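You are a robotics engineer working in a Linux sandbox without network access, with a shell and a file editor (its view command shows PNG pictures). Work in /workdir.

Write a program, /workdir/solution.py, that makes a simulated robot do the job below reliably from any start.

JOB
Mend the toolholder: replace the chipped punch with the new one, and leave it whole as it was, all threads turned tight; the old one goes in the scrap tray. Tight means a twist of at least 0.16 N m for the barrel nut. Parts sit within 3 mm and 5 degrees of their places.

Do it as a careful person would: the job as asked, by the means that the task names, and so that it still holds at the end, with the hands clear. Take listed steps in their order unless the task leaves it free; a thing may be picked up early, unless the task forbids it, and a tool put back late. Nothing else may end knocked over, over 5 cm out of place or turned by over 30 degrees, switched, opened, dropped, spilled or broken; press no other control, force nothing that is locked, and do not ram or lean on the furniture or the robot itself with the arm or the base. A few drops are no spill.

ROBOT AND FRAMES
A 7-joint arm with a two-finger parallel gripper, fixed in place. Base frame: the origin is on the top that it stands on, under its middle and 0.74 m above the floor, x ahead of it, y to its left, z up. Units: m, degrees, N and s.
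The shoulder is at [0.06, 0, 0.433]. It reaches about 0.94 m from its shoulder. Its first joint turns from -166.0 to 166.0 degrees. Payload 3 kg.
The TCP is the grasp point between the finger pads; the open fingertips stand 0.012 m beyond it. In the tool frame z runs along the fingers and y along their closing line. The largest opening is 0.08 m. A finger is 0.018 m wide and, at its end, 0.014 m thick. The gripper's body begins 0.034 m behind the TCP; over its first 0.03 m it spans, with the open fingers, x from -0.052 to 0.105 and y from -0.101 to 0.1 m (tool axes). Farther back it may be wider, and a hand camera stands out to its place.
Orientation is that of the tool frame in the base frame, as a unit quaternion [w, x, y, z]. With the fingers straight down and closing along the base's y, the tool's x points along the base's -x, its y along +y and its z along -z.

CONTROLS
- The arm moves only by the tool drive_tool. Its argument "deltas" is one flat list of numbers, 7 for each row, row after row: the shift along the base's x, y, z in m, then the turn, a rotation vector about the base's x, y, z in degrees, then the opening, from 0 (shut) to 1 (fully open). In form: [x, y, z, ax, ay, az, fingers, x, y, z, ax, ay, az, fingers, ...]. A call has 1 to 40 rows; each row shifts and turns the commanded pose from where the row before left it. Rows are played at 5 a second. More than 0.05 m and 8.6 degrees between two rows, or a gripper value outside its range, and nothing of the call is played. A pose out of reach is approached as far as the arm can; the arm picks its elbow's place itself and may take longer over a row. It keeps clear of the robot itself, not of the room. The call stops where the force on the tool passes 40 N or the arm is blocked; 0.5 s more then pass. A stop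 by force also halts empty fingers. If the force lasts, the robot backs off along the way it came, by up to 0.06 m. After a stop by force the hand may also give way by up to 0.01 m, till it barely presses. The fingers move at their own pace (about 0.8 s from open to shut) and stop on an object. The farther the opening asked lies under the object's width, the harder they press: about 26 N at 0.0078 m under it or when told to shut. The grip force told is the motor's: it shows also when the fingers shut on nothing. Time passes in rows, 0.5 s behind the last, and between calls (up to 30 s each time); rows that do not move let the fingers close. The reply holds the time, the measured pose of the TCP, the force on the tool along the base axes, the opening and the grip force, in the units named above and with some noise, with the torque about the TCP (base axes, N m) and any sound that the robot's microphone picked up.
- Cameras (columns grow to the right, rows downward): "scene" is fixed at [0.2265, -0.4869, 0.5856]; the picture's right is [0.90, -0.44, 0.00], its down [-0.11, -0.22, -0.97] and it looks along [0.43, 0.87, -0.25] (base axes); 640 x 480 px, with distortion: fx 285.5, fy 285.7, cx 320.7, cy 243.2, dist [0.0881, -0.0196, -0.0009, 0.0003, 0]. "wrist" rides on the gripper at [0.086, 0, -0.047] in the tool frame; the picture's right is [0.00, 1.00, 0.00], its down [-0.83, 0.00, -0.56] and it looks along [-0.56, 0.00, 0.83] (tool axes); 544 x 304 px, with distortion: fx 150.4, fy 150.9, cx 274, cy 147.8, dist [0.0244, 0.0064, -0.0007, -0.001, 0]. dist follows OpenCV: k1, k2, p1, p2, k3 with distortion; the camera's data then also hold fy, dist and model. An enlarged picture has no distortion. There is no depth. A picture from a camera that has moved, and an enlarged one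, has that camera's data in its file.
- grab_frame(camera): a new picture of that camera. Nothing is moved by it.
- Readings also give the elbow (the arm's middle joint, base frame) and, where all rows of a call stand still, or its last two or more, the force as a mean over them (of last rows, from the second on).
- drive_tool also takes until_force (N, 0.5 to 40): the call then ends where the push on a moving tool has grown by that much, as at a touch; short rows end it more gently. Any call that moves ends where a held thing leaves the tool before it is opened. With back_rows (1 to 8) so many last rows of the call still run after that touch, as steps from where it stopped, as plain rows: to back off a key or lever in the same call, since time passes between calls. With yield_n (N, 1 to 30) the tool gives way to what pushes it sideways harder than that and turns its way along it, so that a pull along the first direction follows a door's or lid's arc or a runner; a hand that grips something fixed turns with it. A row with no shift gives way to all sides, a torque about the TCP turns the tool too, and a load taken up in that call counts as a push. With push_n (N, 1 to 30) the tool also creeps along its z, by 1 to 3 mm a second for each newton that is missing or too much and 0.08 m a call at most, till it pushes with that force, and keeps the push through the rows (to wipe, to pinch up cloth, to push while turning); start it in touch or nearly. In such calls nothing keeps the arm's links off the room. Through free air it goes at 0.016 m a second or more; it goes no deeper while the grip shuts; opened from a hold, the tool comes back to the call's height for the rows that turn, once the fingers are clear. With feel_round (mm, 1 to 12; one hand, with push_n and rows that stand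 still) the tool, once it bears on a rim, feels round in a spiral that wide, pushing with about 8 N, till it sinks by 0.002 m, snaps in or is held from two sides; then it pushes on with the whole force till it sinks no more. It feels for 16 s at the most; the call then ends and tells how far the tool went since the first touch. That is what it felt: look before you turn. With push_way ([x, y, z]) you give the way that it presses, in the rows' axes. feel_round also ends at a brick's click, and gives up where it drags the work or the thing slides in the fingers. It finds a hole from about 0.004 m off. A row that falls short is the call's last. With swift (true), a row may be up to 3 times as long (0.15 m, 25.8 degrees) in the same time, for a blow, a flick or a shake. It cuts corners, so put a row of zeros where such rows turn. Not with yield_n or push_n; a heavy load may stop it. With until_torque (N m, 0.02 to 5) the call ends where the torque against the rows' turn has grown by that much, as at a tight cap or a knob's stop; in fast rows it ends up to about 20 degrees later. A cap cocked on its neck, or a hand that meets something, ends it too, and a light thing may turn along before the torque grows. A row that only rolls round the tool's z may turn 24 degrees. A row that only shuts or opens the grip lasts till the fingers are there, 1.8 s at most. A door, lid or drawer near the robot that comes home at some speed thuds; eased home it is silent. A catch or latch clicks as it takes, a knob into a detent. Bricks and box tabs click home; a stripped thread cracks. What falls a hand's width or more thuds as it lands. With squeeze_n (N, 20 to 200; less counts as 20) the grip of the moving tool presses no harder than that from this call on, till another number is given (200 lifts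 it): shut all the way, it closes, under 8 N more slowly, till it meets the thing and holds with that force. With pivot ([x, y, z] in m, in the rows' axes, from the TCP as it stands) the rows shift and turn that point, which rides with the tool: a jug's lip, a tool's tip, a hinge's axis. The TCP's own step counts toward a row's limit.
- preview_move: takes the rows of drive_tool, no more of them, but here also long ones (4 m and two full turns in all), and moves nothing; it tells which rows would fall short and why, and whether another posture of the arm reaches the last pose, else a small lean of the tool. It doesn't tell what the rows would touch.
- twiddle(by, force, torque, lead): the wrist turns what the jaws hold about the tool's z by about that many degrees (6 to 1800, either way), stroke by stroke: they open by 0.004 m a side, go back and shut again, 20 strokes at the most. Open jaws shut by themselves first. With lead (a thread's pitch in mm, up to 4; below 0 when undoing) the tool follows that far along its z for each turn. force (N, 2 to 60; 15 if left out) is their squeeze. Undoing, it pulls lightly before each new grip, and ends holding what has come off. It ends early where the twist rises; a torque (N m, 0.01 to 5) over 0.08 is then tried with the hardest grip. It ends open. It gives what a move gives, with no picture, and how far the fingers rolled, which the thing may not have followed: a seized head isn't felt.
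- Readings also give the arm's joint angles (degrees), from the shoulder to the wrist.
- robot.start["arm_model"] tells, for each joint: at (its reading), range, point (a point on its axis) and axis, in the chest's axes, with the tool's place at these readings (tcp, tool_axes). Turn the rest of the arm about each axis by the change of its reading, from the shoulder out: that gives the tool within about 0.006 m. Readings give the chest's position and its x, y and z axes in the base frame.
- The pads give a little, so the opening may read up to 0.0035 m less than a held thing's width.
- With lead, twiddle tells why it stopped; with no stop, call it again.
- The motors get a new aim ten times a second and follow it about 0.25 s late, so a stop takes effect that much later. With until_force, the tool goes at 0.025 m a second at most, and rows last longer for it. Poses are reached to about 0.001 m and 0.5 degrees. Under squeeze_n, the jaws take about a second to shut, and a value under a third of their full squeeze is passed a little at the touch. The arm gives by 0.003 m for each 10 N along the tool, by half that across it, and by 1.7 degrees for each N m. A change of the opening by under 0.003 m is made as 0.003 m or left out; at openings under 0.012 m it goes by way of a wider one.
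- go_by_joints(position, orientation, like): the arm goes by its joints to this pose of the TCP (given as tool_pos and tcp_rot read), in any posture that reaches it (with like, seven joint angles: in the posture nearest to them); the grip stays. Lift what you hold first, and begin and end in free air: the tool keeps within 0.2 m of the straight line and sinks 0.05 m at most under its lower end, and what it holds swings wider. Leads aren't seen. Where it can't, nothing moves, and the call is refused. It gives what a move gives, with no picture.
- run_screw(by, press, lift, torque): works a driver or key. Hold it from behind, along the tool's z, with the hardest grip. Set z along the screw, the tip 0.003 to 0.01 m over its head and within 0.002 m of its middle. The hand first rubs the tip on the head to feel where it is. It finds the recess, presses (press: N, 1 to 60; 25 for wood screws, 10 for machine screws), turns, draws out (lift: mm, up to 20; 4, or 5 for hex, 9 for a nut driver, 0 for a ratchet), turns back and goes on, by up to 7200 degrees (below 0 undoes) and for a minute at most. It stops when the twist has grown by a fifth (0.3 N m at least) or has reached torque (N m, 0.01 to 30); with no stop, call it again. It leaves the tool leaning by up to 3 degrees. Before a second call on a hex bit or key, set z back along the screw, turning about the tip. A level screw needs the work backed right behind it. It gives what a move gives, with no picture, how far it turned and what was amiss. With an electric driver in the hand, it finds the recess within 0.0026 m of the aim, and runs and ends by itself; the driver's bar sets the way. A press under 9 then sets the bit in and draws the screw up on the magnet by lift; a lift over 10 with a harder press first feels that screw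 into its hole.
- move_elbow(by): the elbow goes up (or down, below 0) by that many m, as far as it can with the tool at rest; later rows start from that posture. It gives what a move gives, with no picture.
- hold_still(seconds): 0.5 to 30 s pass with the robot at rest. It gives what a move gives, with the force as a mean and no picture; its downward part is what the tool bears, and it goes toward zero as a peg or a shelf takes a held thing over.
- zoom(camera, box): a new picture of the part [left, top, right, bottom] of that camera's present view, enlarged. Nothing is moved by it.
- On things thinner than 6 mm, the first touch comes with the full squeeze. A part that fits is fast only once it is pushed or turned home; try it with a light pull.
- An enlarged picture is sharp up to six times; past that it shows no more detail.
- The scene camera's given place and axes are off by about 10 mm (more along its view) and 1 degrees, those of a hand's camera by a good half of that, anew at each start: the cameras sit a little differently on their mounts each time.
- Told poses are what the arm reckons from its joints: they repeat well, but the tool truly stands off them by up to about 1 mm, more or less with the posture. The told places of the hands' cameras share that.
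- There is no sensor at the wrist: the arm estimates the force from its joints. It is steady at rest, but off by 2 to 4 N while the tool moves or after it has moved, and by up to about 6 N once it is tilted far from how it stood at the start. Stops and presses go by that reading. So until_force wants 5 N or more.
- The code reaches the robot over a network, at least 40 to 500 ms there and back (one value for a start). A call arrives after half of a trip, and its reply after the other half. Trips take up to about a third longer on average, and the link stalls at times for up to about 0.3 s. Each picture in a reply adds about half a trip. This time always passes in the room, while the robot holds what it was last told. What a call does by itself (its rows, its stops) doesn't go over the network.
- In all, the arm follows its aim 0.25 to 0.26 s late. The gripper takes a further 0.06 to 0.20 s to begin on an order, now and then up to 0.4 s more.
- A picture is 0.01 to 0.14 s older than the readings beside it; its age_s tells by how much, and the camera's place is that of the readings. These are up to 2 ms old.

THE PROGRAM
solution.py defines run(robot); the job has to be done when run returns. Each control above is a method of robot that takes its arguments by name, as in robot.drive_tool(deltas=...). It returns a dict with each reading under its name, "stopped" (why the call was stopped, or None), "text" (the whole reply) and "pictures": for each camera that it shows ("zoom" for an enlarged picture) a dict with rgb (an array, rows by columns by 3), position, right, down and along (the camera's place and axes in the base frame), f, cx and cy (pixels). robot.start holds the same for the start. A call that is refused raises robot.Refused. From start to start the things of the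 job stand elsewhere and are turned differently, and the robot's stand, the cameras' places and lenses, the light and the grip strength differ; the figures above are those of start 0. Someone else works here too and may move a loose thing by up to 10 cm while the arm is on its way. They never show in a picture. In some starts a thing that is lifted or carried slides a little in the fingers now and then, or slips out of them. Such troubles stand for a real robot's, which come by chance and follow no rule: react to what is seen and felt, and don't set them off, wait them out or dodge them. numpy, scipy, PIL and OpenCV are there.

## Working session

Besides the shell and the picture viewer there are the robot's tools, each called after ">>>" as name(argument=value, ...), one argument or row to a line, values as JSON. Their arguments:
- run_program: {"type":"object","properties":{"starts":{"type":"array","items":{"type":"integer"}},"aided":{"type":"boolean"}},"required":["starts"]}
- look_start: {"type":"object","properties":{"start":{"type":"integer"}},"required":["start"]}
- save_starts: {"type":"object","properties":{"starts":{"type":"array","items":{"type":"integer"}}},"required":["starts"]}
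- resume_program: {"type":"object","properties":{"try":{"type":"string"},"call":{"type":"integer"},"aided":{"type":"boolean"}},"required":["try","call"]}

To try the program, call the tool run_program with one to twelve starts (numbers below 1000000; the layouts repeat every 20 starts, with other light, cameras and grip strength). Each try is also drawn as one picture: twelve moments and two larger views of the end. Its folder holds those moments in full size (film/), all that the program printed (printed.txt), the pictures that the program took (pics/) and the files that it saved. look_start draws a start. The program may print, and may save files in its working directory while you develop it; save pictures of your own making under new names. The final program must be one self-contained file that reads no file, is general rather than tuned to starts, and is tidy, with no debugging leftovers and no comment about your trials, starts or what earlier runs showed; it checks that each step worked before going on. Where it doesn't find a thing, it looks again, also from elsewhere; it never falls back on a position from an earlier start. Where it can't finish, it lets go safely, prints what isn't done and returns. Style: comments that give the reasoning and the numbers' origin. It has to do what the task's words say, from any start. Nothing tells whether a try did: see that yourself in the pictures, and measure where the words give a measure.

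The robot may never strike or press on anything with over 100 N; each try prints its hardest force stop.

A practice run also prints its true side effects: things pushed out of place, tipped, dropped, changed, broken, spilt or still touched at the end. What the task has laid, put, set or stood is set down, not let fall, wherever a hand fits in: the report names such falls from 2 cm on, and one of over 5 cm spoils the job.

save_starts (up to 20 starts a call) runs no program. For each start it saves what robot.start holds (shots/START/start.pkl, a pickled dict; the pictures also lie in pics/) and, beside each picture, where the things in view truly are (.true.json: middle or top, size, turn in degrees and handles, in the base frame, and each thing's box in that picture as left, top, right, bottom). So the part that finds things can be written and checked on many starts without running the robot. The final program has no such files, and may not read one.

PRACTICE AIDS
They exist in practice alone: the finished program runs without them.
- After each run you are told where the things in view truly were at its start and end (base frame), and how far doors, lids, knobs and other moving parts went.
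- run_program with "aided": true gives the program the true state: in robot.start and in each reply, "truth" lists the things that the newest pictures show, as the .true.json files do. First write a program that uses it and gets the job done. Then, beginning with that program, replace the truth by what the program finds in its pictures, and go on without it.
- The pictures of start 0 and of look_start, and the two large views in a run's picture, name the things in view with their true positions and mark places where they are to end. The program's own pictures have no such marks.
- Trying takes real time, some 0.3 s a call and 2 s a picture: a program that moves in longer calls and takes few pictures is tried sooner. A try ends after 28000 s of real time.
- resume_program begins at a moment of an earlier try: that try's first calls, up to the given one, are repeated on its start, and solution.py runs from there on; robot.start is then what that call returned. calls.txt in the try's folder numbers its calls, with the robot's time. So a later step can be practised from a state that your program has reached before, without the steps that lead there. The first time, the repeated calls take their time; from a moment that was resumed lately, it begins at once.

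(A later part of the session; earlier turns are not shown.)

```bash
cd /workdir; sed -n 361,705p dev/d_job.py
```

```text
            if best and best[0] > 0.006:
                break
        if not plans:
            if not on_holder:
                self.pull_out(part)
            raise Trouble("no room for the hand at the " + part.name)
        _, yaw, tilt, self.opening, along = max(plans)
        note("plan grip", part.name, max(plans), len(plans))
        self.carry(at_height(place(tilt), top + 0.032), yaw, tilt, self.opening)
        if not on_holder:
            self.sight(part)
        hand.move(at_height(place(tilt), top + 0.018))
        if hand.move(place(tilt), step=0.005, until_force=10) or hand.p[2] < place(tilt)[2] + 2 * MM:
            hand.fingers(0.0, free=False)
        note("gripped", part.name, hand.gap, hand.reply["grip_force"], (hand.p - place(tilt)) * 1000, hand.stopped)
        if np.min(np.abs(hand.gap + MM - part.widths)) > 3 * MM or hand.opening:
            hand.failures.append((place(tilt), yaw))
            raise Trouble("the fingers do not get round the " + part.name)
        # The pads square the part to their closing line.
        self.held, self.lean = part, lean_of(part.axis, yaw, tilt)
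        self.held_foot = (part.foot + along * part.axis - hand.p) @ hand.R - along * self.held_axis()
        self.room.things.pop(part.name, None)

    def fetch(self, part):
        """Grips a part and draws it straight up, off the holder or off its place."""
        hand, on_holder = self.hand, self.in_holder(part)
        self.grip(part)
        if on_holder and part is self.nut and part.foot[2] < part.seat + THREAD_RISE + 2.5 * MM:
            self.unscrew()
        rise = CARRY - self.foot_height() if on_holder and part in self.rings else 0.03
        if not hand.move(hand.goal + rise * UP, step=0.01, free=False):
            self.held = None
            raise Trouble("the %s does not come free" % part.name)
        self.check_hold()

    def check_hold(self):
        """Measures anew how the part sits in the fingers, since it may slide."""
        hand, part = self.hand, self.held
        if hand.gap < 4 * MM:
            raise Trouble("the %s slipped out of the fingers" % part.name)

        def place(x):
            return hand.p + hand.R @ x[:3], frame(hand.R @ self.held_axis(x[3]), hand.yaw + 90), None

        guess = np.r_[self.held_foot, self.lean]
        view = keep(part.name + " held", self.eye.look_at(part.outline(place(guess)[0], place(guess)[1][:, 2]), 0.007))
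        ray = unit(self.held_foot + 0.7 * part.shape.height * self.held_axis() - self.eye.seat_p)
        across = np.cross(ray, [0, 1, 0])
        guesses = [guess + np.r_[(d * ray + a * across) * MM, 0] for d in (0, -2, 2, 5, 8) for a in (0, -1.5, 1.5, -3, 3)]
        x = best_fit(view, part.shape, place, guesses, [MM, MM, MM, 0.5], guess)
        like = likeness(view, part, place(x)[0], place(x)[1][:, 2])
        note("held", part.name, "foot", x[:3] * 1000, "lean", x[3], "change", (x - guess) * [1000, 1000, 1000, 1], "like %.2f" % like, "gap", hand.gap)
        if like > SURE:
            self.held_foot, self.lean = x[:3], float(x[3])

    def foot_height(self):
        return (self.hand.p + self.hand.R @ self.held_foot)[2]

    # ------------------------------------------------------------ putting down

    def resting(self, spot, yaw, tilt):
        """Place of the TCP at which the held part, its middle over the spot, just bears at its height."""
        R, part = attitude(yaw, tilt), self.held
        axis = R @ self.held_axis()
        return spot - at_height(part.shape.height / 2 * axis, part.lowest(axis)) - R @ self.held_foot

    def placing(self, spot, slants, skip=(), yaws=range(0, 360, 10), suits=lambda axis: True):
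        """The hand's best attitude for putting the held part on a spot, slanted by one of these angles."""
        def places(yaw, tilt):
            p = self.resting(spot, yaw, tilt)
            return p if p[2] - fingertip_depth(tilt) > spot[2] - MM and suits(attitude(yaw, tilt) @ self.held_axis()) else None

        return self.hand.best_attitude(places, [self.lean + slant for slant in slants], self.held.opening, skip, yaws)

    def hover(self, spot, gap, placing):
        """Brings the held part `gap` above a spot, in the attitude that `placing` gives for it, and
        measures it there once more. Returns the place of the TCP that would put it down."""
        hand, part = self.hand, self.held
        for _ in range(4):
            best = placing(spot)
            note("plan", part.name, best)
            if not best:
                raise Trouble("no room for the hand to put down the " + part.name)
            _, yaw, tilt = best
            slant = tilt - self.lean
            self.carry(self.resting(spot, yaw, tilt) + gap * UP, yaw, tilt)
            self.check_hold()
            p = self.resting(spot, yaw, self.lean + slant)
            if abs(self.lean + slant - tilt) < 5 and np.linalg.norm(p + gap * UP - hand.goal) < 0.006:
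                hand.move(p + gap * UP, yaw, self.lean + slant)
                return p
        raise Trouble("the %s keeps sliding in the fingers" % part.name)

    def lower_to_touch(self, p, force=8):
        """Lowers the TCP to about p, where the held part should bear. True if it does so there.
        The pads hold about 15 N along the part, and the force reading errs by up to 4 N."""
        hand = self.hand
        if hand.move(p + 0.003 * UP, step=0.004, until_force=force, free=False):
            hand.move(p - 0.005 * UP, step=MM, until_force=5, free=False)
        note("touch", self.held.name, (hand.p - p) * 1000, hand.stopped, hand.force)
        return hand.p[2] < p[2] + 2.5 * MM

    def let_go(self, spot, clear):
        """Opens, and lifts the fingertips above the height `clear`. The part is then expected at
        the spot: upright if it was nearly so, else on its side."""
        hand, part = self.hand, self.held
        axis = hand.R @ self.held_axis()
        hand.fingers(part.opening, free=False)
        self.held = None
        if part.stands(axis):
            self.mark(part, spot)
        else:
            axis = unit(at_height(axis, 0))
            self.mark(part, spot - at_height(part.shape.height / 2 * axis, part.lowest(axis)), axis)
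        hand.move(at_height(hand.goal, max(clear + 0.032, hand.goal[2])), step=0.02)

    def laying_slants(self):
        """Slants that bring the held punch nearly level, head down, with a tilt that the hand can take."""
        return [side * slant for slant in (78, 72, 84, 66, 60, 92) for side in (-1, 1) if -32 < self.lean + side * slant < TILTS[1] + 2]

    def placing_on_mat(self, spot):
        """Upright if the hand can tilt that far. If not, a ring is turned as far as can be and a
        punch is laid down, such that the hand can take it again with a tilt that turns it further."""
        hand, part = self.hand, self.held

        @functools.cache
        def can_be_taken(way):
            plans = (hand.best_attitude(lambda *_: spot + max(part.width / 2, 0.015) * UP, [tilt], part.opening + 0.02, yaws=[yaw])
                     for tilt, yaw in zip(TILTS, (way + 180, way)))
            return any(best and best[0] > 0.006 for best in plans)

        if part in self.rings:
            beyond = np.clip(self.lean, *TILTS) - self.lean
            slants = [slant for slant in np.linspace(0, beyond, int(np.ceil(abs(beyond) / 6)) + 1) if -40 < self.lean + slant < 66]
        else:
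            slants = [0] * (abs(self.lean) < 50) + self.laying_slants()
        return self.placing(spot, slants, suits=lambda axis: part.stands(axis) or can_be_taken(round(bearing(axis), -1)))

    def park(self):
        """Puts the held part down on its spot on the mat."""
        hand, part = self.hand, self.held
        if part not in self.parking or not self.placing_on_mat(self.parking[part]):
            self.choose_parking(part, self.placing_on_mat)
        spot = self.parking[part]
        # From above the tray's height the way down is felt, in case something was put there.
        p = self.hover(spot, 0.032, self.placing_on_mat)
        if not self.lower_to_touch(p):
            hand.move(hand.goal + 0.02 * UP, free=False)
            self.mat &= np.linalg.norm(self.grid - self.parking.pop(part), axis=2) > 0.05
            raise Trouble("something is in the way on the mat")
        self.let_go(spot, part.shape.height)
        self.sight(part)

    def scrap(self):
        """Lays the chipped punch in the tray, looking first whether that still stands as it did."""
        hand, eye = self.hand, self.eye
        for _ in range(3):
            floor = at_height(self.tray, 0.004)
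            yaws = [self.tray[2] + end + skew for end in (0, 180) for skew in (0, -12, 12, -24, 24)]
            p = self.hover(floor, 0.06, lambda spot: self.placing(spot, self.laying_slants(), yaws=yaws))
            tray = find_tray([keep("tray", eye.look())], self.tray, 0.22)
            stays = tray is not None and np.hypot(*(tray - self.tray)[:2]) + MM * abs(wrap(2 * (tray - self.tray)[2])) / 2 < 0.012
            if not stays:
                tray = find_tray(self.overview(floor, 0.2), self.tray, 0.3)
            if tray is not None:
                self.mark_tray(tray)
            if stays and hand.move(p + 0.03 * UP) and self.lower_to_touch(p):
                self.let_go(floor, 0.08)
                view = keep("chipped punch scrapped", eye.look_at(self.old.outline(self.old.foot, self.old.axis), 0.015))
                foot, axis, like = fit_pose([view], self.old, self.old.foot, self.old.axis, (14, 9, 6, 4, 3, 2))
                note("scrapped", foot, axis, like)
                self.mark(self.old, foot, axis)
                if like > SURE and self.in_tray(self.old):
                    return
                break
        raise Trouble("the chipped punch is not seen to lie in the tray")

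    def put_on(self, seat):
        """Lowers the held part into the holder until its foot bears at this height."""
        hand, part = self.hand, self.held
        entry = self.collar.seat if part is self.new else PUNCH_TIP
        for shift in [(0, 0), (0, 0), (1, 0), (-1, 0), (0, 1), (0, -1)]:
            spot = self.holder + np.r_[1.2 * MM * np.array(shift), seat]
            p = self.hover(spot, entry - seat + 0.01, lambda spot: self.placing(spot, [0], self.stack()))
            if self.lower_to_touch(p):
                return
            # A chamfer pushes the hand aside, towards the fit: it is pressed on from there.
            if any(self.lower_to_touch(at_height(hand.p, p[2]), 6) for _ in range(2 * (part is self.new))):
                return
            hand.move(hand.goal + (entry + 0.01 - self.foot_height()) * UP, step=0.008, free=False)
        raise Trouble("the %s does not go on" % part.name)

    def fit(self):
        """Puts the held part in its place in the holder and looks whether it is there."""
        part = self.held
        # A ring goes over the punch only if it stood square and the palm keeps clear of the tip.
        if part in self.rings and (part.foot[2] != 0 or part.axis is not UP or abs(self.lean - part.tilts[0]) > 5):
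            raise Trouble("the %s has to be gripped anew" % part.name)
        self.put_on(part.seat + THREAD_RISE * (part is self.nut))
        if part is self.nut:
            self.tighten()
        self.let_go(self.holder + part.seat * UP, PUNCH_TIP)
        if not (self.seen_in_holder(part) and self.seated(part)):
            raise Trouble("the %s is not in its place" % part.name)

    # ------------------------------------------------------------ the thread

    def turn_nut(self, yaw, opening=0.0, step=22.6, **options):
        """Turns the hand about the nut's axis; while it grips, it follows the thread. Returns how far."""
        hand = self.hand
        first, z = hand.yaw, hand.goal[2]

        def place(y):
            return at_height(self.holder - attitude(y) @ self.held_foot, z + PITCH * (y - first) / 360 * (not opening))

        yaws = np.linspace(first, yaw, int(abs(yaw - first) / step) + 2)[1:]
        if not hand.play([(place(y), y, 0.0, opening) for y in yaws], free=bool(opening), **options):
            hand.goal = place(hand.yaw)
        return abs(hand.yaw - first)

    def regrip_nut(self, yaw, **options):
        hand = self.hand
        self.held_foot = at_height((0, 0), self.held_foot[2])
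        hand.fingers(self.nut.width + 0.011, free=False)
        self.turn_nut(yaw, hand.opening)
        hand.fingers(0.0, free=False, **options)
        if abs(hand.gap - self.nut.width) > 3 * MM:
            self.held = None
            raise Trouble("the nut is not between the fingers")

    def unscrew(self):
        """Half turns to the left; once the thread should be run out, a light pull tells."""
        hand, turned = self.hand, (self.nut.foot[2] - self.nut.seat) / PITCH * 360
        self.twist = None
        for _ in range(14):
            self.regrip_nut(self.facing - 90)
            turned += self.turn_nut(self.facing + 90)
            note("unscrew", turned, hand.moment[2], hand.force, hand.stopped)
            if turned > THREAD_TURN + 90:
                p = hand.goal
                if hand.move(p + 0.006 * UP, step=0.002, until_force=8, free=False):
                    return
                hand.move(p, free=False)
        self.held = None
        raise Trouble("the barrel nut does not come off")

    def tighten(self):
        """Half turns to the right till the twist stands clearly above TIGHT. With a squeeze of
        30 N the pads slip at about twice that, which keeps the thread from harm."""
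        hand, turned = self.hand, 0.0
        while turned < 1.7 * THREAD_TURN:
            if hand.yaw < self.facing - 50 or hand.opening:
                self.regrip_nut(self.facing + 90, squeeze_n=30)
            near_end = turned > THREAD_TURN - 200
            turned += self.turn_nut(self.facing - (70 if near_end else 90), step=12 if near_end else 22.6, until_torque=0.3)
            note("tighten", turned, hand.moment[2], hand.force, hand.stopped)
            if near_end and (hand.stopped or turned > THREAD_TURN):
                # After a stop the wrist takes about 12 degrees to wind up again. The reading errs
                # by 0.1 N m, but steadily at rest, so its drop as the fingers open is the twist.
                turned += self.turn_nut(hand.yaw - 36, step=3)
                loaded = hand.moment[2]
                hand.fingers(self.nut.width + 0.011, free=False, squeeze_n=200)
                note("twist", loaded, hand.moment[2], loaded - hand.moment[2])
                if loaded - hand.moment[2] > TIGHT + 0.06:
                    self.twist = loaded - hand.moment[2]
                    return
        self.held = None
        raise Trouble("the barrel nut does not come tight")

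    # ------------------------------------------------------------ the whole

    def still_to_do(self):
        """The steps that are left, as (part, how to put it), judged from where the parts are."""
        steps = []
        self.scrapped = self.scrapped or self.in_tray(self.old)
        if not self.scrapped:
            steps = [(ring, self.park) for ring in self.rings
                     if ring not in self.parking or np.linalg.norm(ring.foot - self.parking[ring]) > 0.02]
            steps.append((self.old, self.scrap))
        return steps + [(part, self.fit) for part in [self.new] + self.rings[::-1]
                        if not self.scrapped or not self.seated(part) or part is self.nut and self.twist is None]

    def still_held(self):
        """Whether a part is in the fingers. One that has slipped out is expected under the hand."""
        hand = self.hand
        if self.held and (hand.gap < 4 * MM or "left the tool" in (hand.stopped or "")):
            self.held.foot, self.held = hand.p + hand.R @ self.held_foot, None
        return self.held is not None

    def recover(self, part):
        """After a mishap: sets down what is held or finds what is lost, and looks whether what
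        is uppermost in the holder still stands."""
        hand = self.hand
        if self.still_held():
            self.park()
        else:
            hand.fingers(max(self.opening, hand.opening), free=False, squeeze_n=200)
            self.search(part)
        for uppermost in [other for other in self.parts if self.in_holder(other)][:1]:
            if uppermost is not part:
                self.search(uppermost)

    def mend(self):
        self.survey()
        self.plan_parking()
        troubled = None
        for _ in range(PATIENCE):
            try:
                if troubled:
                    self.recover(troubled)
                else:
                    troubled, put = self.still_to_do()[0]
                    self.fetch(troubled)
                    put()
                troubled = None
                if not self.still_to_do():
                    return
            except (Trouble, self.hand.robot.Refused) as trouble:
                note("TROUBLE", trouble)
        raise Trouble("too many mishaps")

    def retire(self):
        """Sets down what may still be held, and takes the hand up and away."""
        hand = self.hand
        with contextlib.suppress(Trouble):
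            if self.still_held():
                self.park()
        if self.still_held():
            hand.move(at_height(hand.goal, 0.01), step=0.004, until_force=8, free=False)
        hand.fingers(max(hand.opening, min(hand.gap + 0.016, FULL_GAP)), free=False)
        hand.move(at_height(hand.goal, max(hand.goal[2], 0.25)))


def run(robot):
    job = Job(robot)
    try:
        job.mend()
        print("Done: punch replaced, barrel nut tightened with about %.2f N m." % job.twist)
    except Exception as trouble:
        note("GIVEN UP", trouble)
        steps = job.still_to_do() if job.parking else []
        print("Not done (%s). Left to do: %s." % (trouble, ", ".join(
            "%s the %s" % (put.__name__, part.name) for part, put in steps) or "everything"))
    with contextlib.suppress(Trouble, robot.Refused):
        job.retire()
```

```bash
cd /workdir; cat dev/b_vision.py dev/b2_fit.py
```

```text
# ---------------------------------------------------------------- seeing

FAINT = 0.12  # slope of View.ink per pixel that grain alone seldom reaches


class View:
    """One picture of the hand camera, colour balanced, with the pose it was taken from."""

    def __init__(self, picture, eye, tool):
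        self.eye, (self.tool_p, self.tool_R, self.gap) = eye, tool
        self.told_p, self.told_R = self.tool_p + self.tool_R @ eye.seat_p, self.tool_R @ eye.seat_R
        self.focal = np.array([picture["f"], picture.get("fy", picture["f"])])
        self.centre = np.array([picture["cx"], picture["cy"]])
        self.dist = picture.get("dist")
        self.rgb = picture["rgb"].astype(np.float32) / eye.cast
        self.size = np.array(self.rgb.shape[1::-1])
        logs = np.log(cv2.GaussianBlur(self.rgb, (0, 0), 0.9) + 4)
        # Brightness, two ratios of colours that shade leaves alone, and brightness over the mat's.
        tone = np.dstack([logs[..., 1], logs[..., 0] - logs[..., 1], logs[..., 2] - logs[..., 1]])
        mat = tone[is_mat(tone), 0]
        self.tone = np.dstack([tone, tone[..., 0] - np.median(mat if len(mat) else tone[..., 0])])
        # Square roots of the colours have about the same grain in light and dark parts.
        self.ink = cv2.GaussianBlur(np.sqrt(self.rgb + 4), (0, 0), 0.9)
        self.fields = {}

    def directions(self, blur):
        """Direction of the edges as (cos, sin) of twice the angle, fading where they are faint."""
        if blur not in self.fields:
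            if blur:
                self.fields[blur] = cv2.GaussianBlur(self.directions(0), (0, 0), blur)
            else:
                gy, gx = np.gradient(self.ink, axis=(0, 1))
                xx, yy, xy = (gx * gx).sum(2), (gy * gy).sum(2), (gx * gy).sum(2)
                self.fields[blur] = np.dstack([xx - yy, 2 * xy]) / (xx + yy + (2 * FAINT) ** 2)[..., None]
        return self.fields[blur]

    def camera(self, mount=None):
        mount = self.eye.mount if mount is None else mount
        return self.told_p + self.told_R @ mount[:3], self.told_R @ Rotation.from_rotvec(mount[3:]).as_matrix()

    def project(self, points, mount=None):
        c, C = self.camera(mount)
        d = (points - c) @ C
        xy = np.clip(d[..., :2] / np.maximum(d[..., 2:], 1e-3), -4, 4)
        if self.dist is not None:
            k1, k2, p1, p2, _ = self.dist
            x, y, r2 = xy[..., 0], xy[..., 1], np.sum(xy * xy, -1)
            grow = 1 + k1 * r2 + k2 * r2 * r2
            xy = np.stack([x * grow + 2 * p1 * x * y + p2 * (r2 + 2 * x * x), y * grow + p1 * (r2 + 2 * y * y) + 2 * p2 * x * y], -1)
        return self.centre + self.focal * xy

    def sees(self, points, margin=2):
        """Which points lie in the picture and not behind a finger."""
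        uv = self.project(points)
        seen = np.all((uv > margin) & (uv < self.size - 1 - margin), -1)
        eye = (self.camera()[0] - self.tool_p) @ self.tool_R
        rays = (points - self.tool_p) @ self.tool_R - eye
        rays = np.where(np.abs(rays) < 1e-9, 1e-9, rays)
        for middle, half in list(zip(*hand_boxes(self.gap)))[:5]:
            a, b = ((middle + s * (half + self.eye.doubt) - eye) / rays for s in (-1, 1))
            enter, leave = np.minimum(a, b).max(-1), np.maximum(a, b).min(-1)
            seen &= ~((enter < leave) & (enter < 1) & (leave > 0))
        return seen

    def sample(self, image, uv):
        flat = uv.reshape(-1, 2).astype(np.float32)
        padded = np.resize(flat, (-(-len(flat) // 1000), 1000, 2))
        values = cv2.remap(image, padded, None, cv2.INTER_LINEAR, borderMode=cv2.BORDER_REPLICATE)
        return values.reshape(-1, *image.shape[2:])[:len(flat)].reshape(*uv.shape[:-1], *image.shape[2:])

    def tones(self, points):
        """Tone at these points, NaN where they are not seen."""
        return np.where(self.sees(points)[..., None], self.sample(self.tone, self.project(points)), np.nan)


class Eye:
    """The hand camera: takes pictures and knows its colour cast and its error of mounting."""

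    def __init__(self, robot, hand):
        self.robot, self.hand = robot, hand
        self.mount = np.zeros(6)
        self.doubt = 0.008
        # The first picture's lowest quarter shows walls, floor and fingers, all grey.
        picture = robot.start["pictures"]["wrist"]
        low = cv2.blur(picture["rgb"].astype(np.float32), (3, 3))[picture["rgb"].shape[0] * 3 // 4:].reshape(-1, 3)
        low = low[(low.max(1) < 245) & (low.min(1) > 40)]
        self.cast = np.median(low / low[:, 1:2], axis=0).astype(np.float32)
        # All places are reckoned from the tool's told pose, so that its error cancels.
        self.seat_p = (picture["position"] - hand.p) @ hand.R
        self.seat_R = Rotation.from_matrix(hand.R.T @ np.column_stack([picture[k] for k in ("right", "down", "along")])).as_matrix()
        self.first = View(picture, self, self.tool())

    def tool(self):
        return self.hand.p, self.hand.R, self.hand.gap

    def look(self, box=None):
        if box is None:
            return View(self.robot.grab_frame(camera="wrist")["pictures"]["wrist"], self, self.tool())
        return View(self.robot.zoom(camera="wrist", box=[int(v) for v in box])["pictures"]["zoom"], self, self.tool())

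    def look_at(self, points, border=0.006):
        """An enlarged picture that just holds these points."""
        first = self.first
        as_at_first = first.tool_p + ((np.array(points) - self.hand.p) @ self.hand.R) @ first.tool_R.T
        uv = first.project((as_at_first[:, None] + border * CORNERS).reshape(-1, 3))
        middle = (uv.max(0) + uv.min(0)) / 2
        half = first.size / 2 * np.clip(np.max(np.ptp(uv, axis=0) / first.size), 1 / 6, 0.98)
        middle = np.clip(middle, half, first.size - 1 - half)
        return self.look(np.r_[middle - half, middle + half])


# Colour classes, as ranges of log(R/G) and log(B/G). Typical values: mat (-0.07, 0.10),
# wood (0.20, -0.30), tray (0.95, -0.13), brass and yellow paint under -0.7 in blue.

def is_mat(tone):
    return (tone[..., 2] - tone[..., 1] > 0.09) & (tone[..., 2] > 0.035) & (tone[..., 0] > np.log(40))


def is_wood(tone):
    return (tone[..., 1] > 0.1) & (tone[..., 1] < 0.5) & (tone[..., 2] < -0.17) & (tone[..., 2] > -0.7)


def is_bare(tone):
    return is_mat(tone) | is_wood(tone)


def is_red(tone):
    return (tone[..., 1] > 0.55) & (tone[..., 2] > -0.45)


def is_yellowish(tone):
    return (tone[..., 2] < -0.4) & (tone[..., 1] - tone[..., 2] > 0.72) & (tone[..., 1] < 1.5 * -tone[..., 2])


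def is_steel(tone):
    """Where it mirrors the mat, steel has the mat's colour but not its brightness."""
    grey = (np.abs(tone[..., 1]) < 0.25) & (np.abs(tone[..., 2]) < 0.35)
    return grey & ~is_wood(tone) & ~(is_mat(tone) & (np.abs(tone[..., 3]) < 0.5))


def is_white(tone):
    return (np.abs(tone[..., 1]) < 0.07) & (np.abs(tone[..., 2] - tone[..., 1]) < 0.08) & (tone[..., 0] > np.log(70))


def ground_grid(middle, half, cell, z=0.0):
    steps = np.arange(-half, half + cell / 2, cell)
    x, y = np.meshgrid(middle[0] + steps, middle[1] + steps, indexing="ij")
    return np.dstack([x, y, np.full_like(x, z)])


def share_of_views(views, points, test):
    """For each point: the share of the views that see it in which it passes the test."""
    tones = np.array([v.tones(points) for v in views])
    return test(tones).sum(0) / np.maximum(np.isfinite(tones[..., 0]).sum(0), 1)


def largest_patch(mask):
    labels, count = ndimage.label(mask)
    return labels == 1 + np.argmax(np.bincount(labels.ravel())[1:]) if count else mask


def hull(mask):
    corners = cv2.convexHull(np.argwhere(mask)[:, ::-1].astype(np.int32))
    return cv2.fillConvexPoly(np.zeros(mask.shape, np.uint8), corners, 1) > 0


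def peaks(score, spacing, count):
    """Indices of the highest local maxima, best first."""
    tops = np.argwhere((score == ndimage.maximum_filter(score, spacing)) & np.isfinite(score))
    return [tuple(k) for k in tops[np.argsort(-score[tuple(tops.T)], kind="stable")[:count]]]


def best_template(layer, grid, template, half, yaws):
    """Where and how turned a template, a function of (along, across) that gives weights,
    fits a layer of the ground grid best. Returns (score, place, yaw)."""
    cell = grid[1, 0, 0] - grid[0, 0, 0]
    near = ground_grid((0, 0), cell * np.ceil(half / cell), cell)
    best = (-np.inf, None, None)
    for yaw in yaws:
        weights = template(near @ heading(yaw), near @ heading(yaw + 90))
        score = cv2.filter2D(layer.astype(np.float32), -1, weights.astype(np.float32), borderType=cv2.BORDER_CONSTANT)
        k = np.unravel_index(np.argmax(score), score.shape)
        if score[k] > best[0]:
            best = (float(score[k]), at_height(grid[k], 0), float(yaw))
    return best


def spread(mask):
    return mask / mask.sum()


class Shape:
    """A thing's edges, in mm: a turned profile of (radius, height) from the foot up, the rims
    of bores, and closed outlines through corners (x, y, z). Hidden corners of the profile
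    show no edge."""

    def __init__(self, profile=(), rims=(), outlines=(), hidden=(), bore=0.0):
        self.profile = profile = np.array(profile, float).reshape(-1, 2) * MM
        self.rims = [tuple(v) for k, v in enumerate(profile) if k not in hidden] + [(r * MM, z * MM) for r, z in rims]
        self.bore = bore * MM
        self.rims += [(self.bore, 0.0)] * (bore > 0)
        self.drums = [(min(a[0], b[0]), a[1], b[1]) for a, b in zip(profile, profile[1:]) if b[1] > a[1]]
        self.sides = [(a[0], a[1], b[1]) for a, b in zip(profile, profile[1:]) if b[1] > a[1] + MM and a[0] == b[0]]
        self.lines = [(a * MM, b * MM) for corners in outlines for a, b in zip(np.array(corners), np.roll(corners, 1, 0))]
        self.radius, self.height = profile.max(0) if len(profile) else (0.0, 0.0)

    def edges(self, eye, spacing):
        """Points and tangents of the edges that an eye at this place (own axes) can see."""
        points, tangents = [], []
        for r, z in self.rims:
            a = np.linspace(0, 2 * np.pi, max(16, int(2 * np.pi * r / spacing)), endpoint=False)
            points.append(np.column_stack([r * np.cos(a), r * np.sin(a), np.full_like(a, z)]))
            tangents.append(np.column_stack([-np.sin(a), np.cos(a), 0 * a]))
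        lines = list(self.lines)
        for r, z0, z1 in self.sides:
            if np.hypot(*eye[:2]) > r:
                for sign in (-1, 1):
                    touch = r * heading(bearing(eye) + sign * np.degrees(np.arccos(r / np.hypot(*eye[:2]))))
                    lines.append((touch + z0 * UP, touch + z1 * UP))
        for a, b in lines:
            count = max(1, int(np.linalg.norm(b - a) / spacing))
            points.append(a + (np.arange(count)[:, None] + 0.5) / count * (b - a))
            tangents.append(np.tile(unit(b - a), (count, 1)))
        points, tangents = np.vstack(points), np.vstack(tangents)
        rays = eye - points
        rays[np.abs(rays[:, 2]) < 1e-6, 2] = 1e-6
        nearest = -np.sum(points[:, :2] * rays[:, :2], 1) / np.sum(rays[:, :2] ** 2, 1)
        free = np.ones(len(points), bool)
        for r, z0, z1 in self.drums:
            a, b = ((z - points[:, 2]) / rays[:, 2] for z in (z0, z1))
            enter, leave = np.maximum(np.minimum(a, b), 0), np.maximum(a, b)
            closest = points[:, :2] + np.clip(nearest, enter, leave)[:, None] * rays[:, :2]
            bore = (np.linalg.norm(points[:, :2], axis=1) < r - MM) & (points[:, 2] > z1 - 1.3 * MM) & (rays[:, 2] > 0)
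            free &= (leave - enter < 1e-4) | bore | (np.linalg.norm(closest, axis=1) > r - 0.05 * MM)
        if self.bore:
            at_top = points[:, :2] + ((self.height - points[:, 2]) / rays[:, 2])[:, None] * rays[:, :2]
            free |= np.maximum(np.linalg.norm(points[:, :2], axis=1), np.linalg.norm(at_top, axis=1)) < self.bore + 0.05 * MM
        return points[free], tangents[free]


def frame(axis, yaw=None):
    """Axes of a thing whose own z lies along `axis` and whose own x points about to `yaw`."""
    side = unit(np.cross(axis, heading(bearing(axis) + 90 if yaw is None else yaw)))
    return np.column_stack([np.cross(side, axis), side, axis])


def visible_edges(view, shape, origin, axes, pixels=4.0, mount=None):
    """Edge points (own axes) about so many pixels apart, and their normals in the picture."""
    eye = (view.camera(mount)[0] - origin) @ axes
    spacing = pixels * np.linalg.norm(eye - shape.height / 2 * UP) / view.focal[0]
    local, tangents = shape.edges(eye, spacing)
    points = origin + local @ axes.T
    along = view.project(points + 1e-4 * tangents @ axes.T, mount) - view.project(points, mount)
    keep = view.sees(points) & (np.linalg.norm(along, axis=1) > 1e-6)
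    return local[keep], unit(along[keep])[:, ::-1] * [1, -1]


def edge_match(view, shape, origins, axes, blur=0.0, pixels=5.0):
    """For neighbouring origins: how well the picture's edges run along the shape's, from 0
    for chance to 1. Direction counts, not contrast, so light and background matter little."""
    origins = np.atleast_2d(origins)
    local, normals = visible_edges(view, shape, origins.mean(0), axes, pixels)
    if len(local) < 12:
        return np.zeros(len(origins))
    doubled = np.column_stack([normals[:, 0] ** 2 - normals[:, 1] ** 2, 2 * normals[:, 0] * normals[:, 1]])
    found = view.sample(view.directions(blur), view.project(origins[:, None] + local @ axes.T))
    return np.einsum("onk,nk->o", found, doubled) / len(local)


def nearest_edges(view, shape, origin, axes, reach, mount=None):
    """For each visible edge point of the shape, the picture's best edge within reach (pixels):
    the point, its normal, how far along that the edge lies, and its clearness (0 for none)."""
    local, normals = visible_edges(view, shape, origin, axes, 3.0, mount)
    if len(local) < 4:
        return local, normals, np.zeros(len(local)), np.zeros(len(local))
    steps = np.arange(-reach - 1.5, reach + 1.6, 0.5)
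    uv = view.project(origin + local @ axes.T, mount)
    profile = view.sample(view.ink, uv[:, None] + steps[:, None] * normals[:, None])
    slope = np.linalg.norm(profile[:, 2:] - profile[:, :-2], axis=2)
    left, mid, right = slope[:, :-2], slope[:, 1:-1], slope[:, 2:]
    worth = np.sqrt(mid) * np.exp(-(steps[2:-2] / reach) ** 2) * ((mid >= left) & (mid > right) & (mid > FAINT))
    k, rows = worth.argmax(1), np.arange(len(uv))
    left, mid, right = left[rows, k], mid[rows, k], right[rows, k]
    shift = steps[2:-2][k] + np.clip(0.25 * (left - right) / np.minimum(left - 2 * mid + right, -1e-6), -0.5, 0.5)
    return local, normals, shift, mid / (mid + 2 * FAINT) * (worth[rows, k] > 0)


def edge_support(view, shape, origin, axes):
    """Share of the shape's edges that lie on a clear edge of the picture to within a pixel."""
    _, _, shift, clearness = nearest_edges(view, shape, origin, axes, 2)
    return float(np.mean(clearness * np.exp(-(shift / 1.2) ** 2))) if len(shift) >= 12 else 0.0


def fit_edges(sights, guess, leeway, reaches=(5, 3, 2)):
    """Least squares fit of shapes to pictures. A sight is (view, shape, place), where place
    gives origin, axes and camera mount for the parameters; leeway is their prior spread.
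    Edges are sought within each of the reaches (pixels) in turn."""
    guess, leeway = np.array(guess, float), np.array(leeway, float)
    x = np.zeros(len(guess))
    for reach in reaches:
        pairs = []
        for view, shape, place in sights:
            origin, axes, mount = place(guess + x * leeway)
            local, normals, shift, clearness = nearest_edges(view, shape, origin, axes, reach, mount)
            goal = np.sum(view.project(origin + local @ axes.T, mount) * normals, 1) + shift
            pairs.append((view, place, *(v[clearness > 0] for v in (local, normals, goal, clearness))))
        if sum(len(p[2]) for p in pairs) < 12:
            return guess

        def misses(x):
            out = []
            for view, place, local, normals, goal, _ in pairs:
                origin, axes, mount = place(guess + x * leeway)
                out.append(np.sum(view.project(origin + local @ axes.T, mount) * normals, 1) - goal)
            return np.concatenate(out)

        # Neighbouring edge points err alike, so each counts only a tenth against the prior.
        trust = 0.1 * np.concatenate([p[5] for p in pairs])
        for _ in range(4):
            miss = misses(x)
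            J = np.column_stack([(misses(x + 1e-3 * e) - miss) / 1e-3 for e in np.eye(len(x))])
            weighted = J.T * (trust / (1 + (miss / (0.35 * reach)) ** 2))
            x = x - np.linalg.solve(weighted @ J + np.eye(len(x)), weighted @ miss + x)
    return guess + x * leeway


def best_fit(view, shape, place, guesses, leeway, expected=None):
    """The fit with the most support, from several guesses: neighbouring edges are easily taken
    for each other. A fit loses up to 0.1 of its support by being far from what is expected."""
    def worth(x):
        off = 0.0 if expected is None else np.linalg.norm((x - expected) / leeway)
        return edge_support(view, shape, *place(x)[:2]) - 0.1 * min(off / 3, 1) ** 2

    return max((fit_edges([(view, shape, place)], guess, leeway, (8, 5, 3, 2)) for guess in guesses), key=worth)
```

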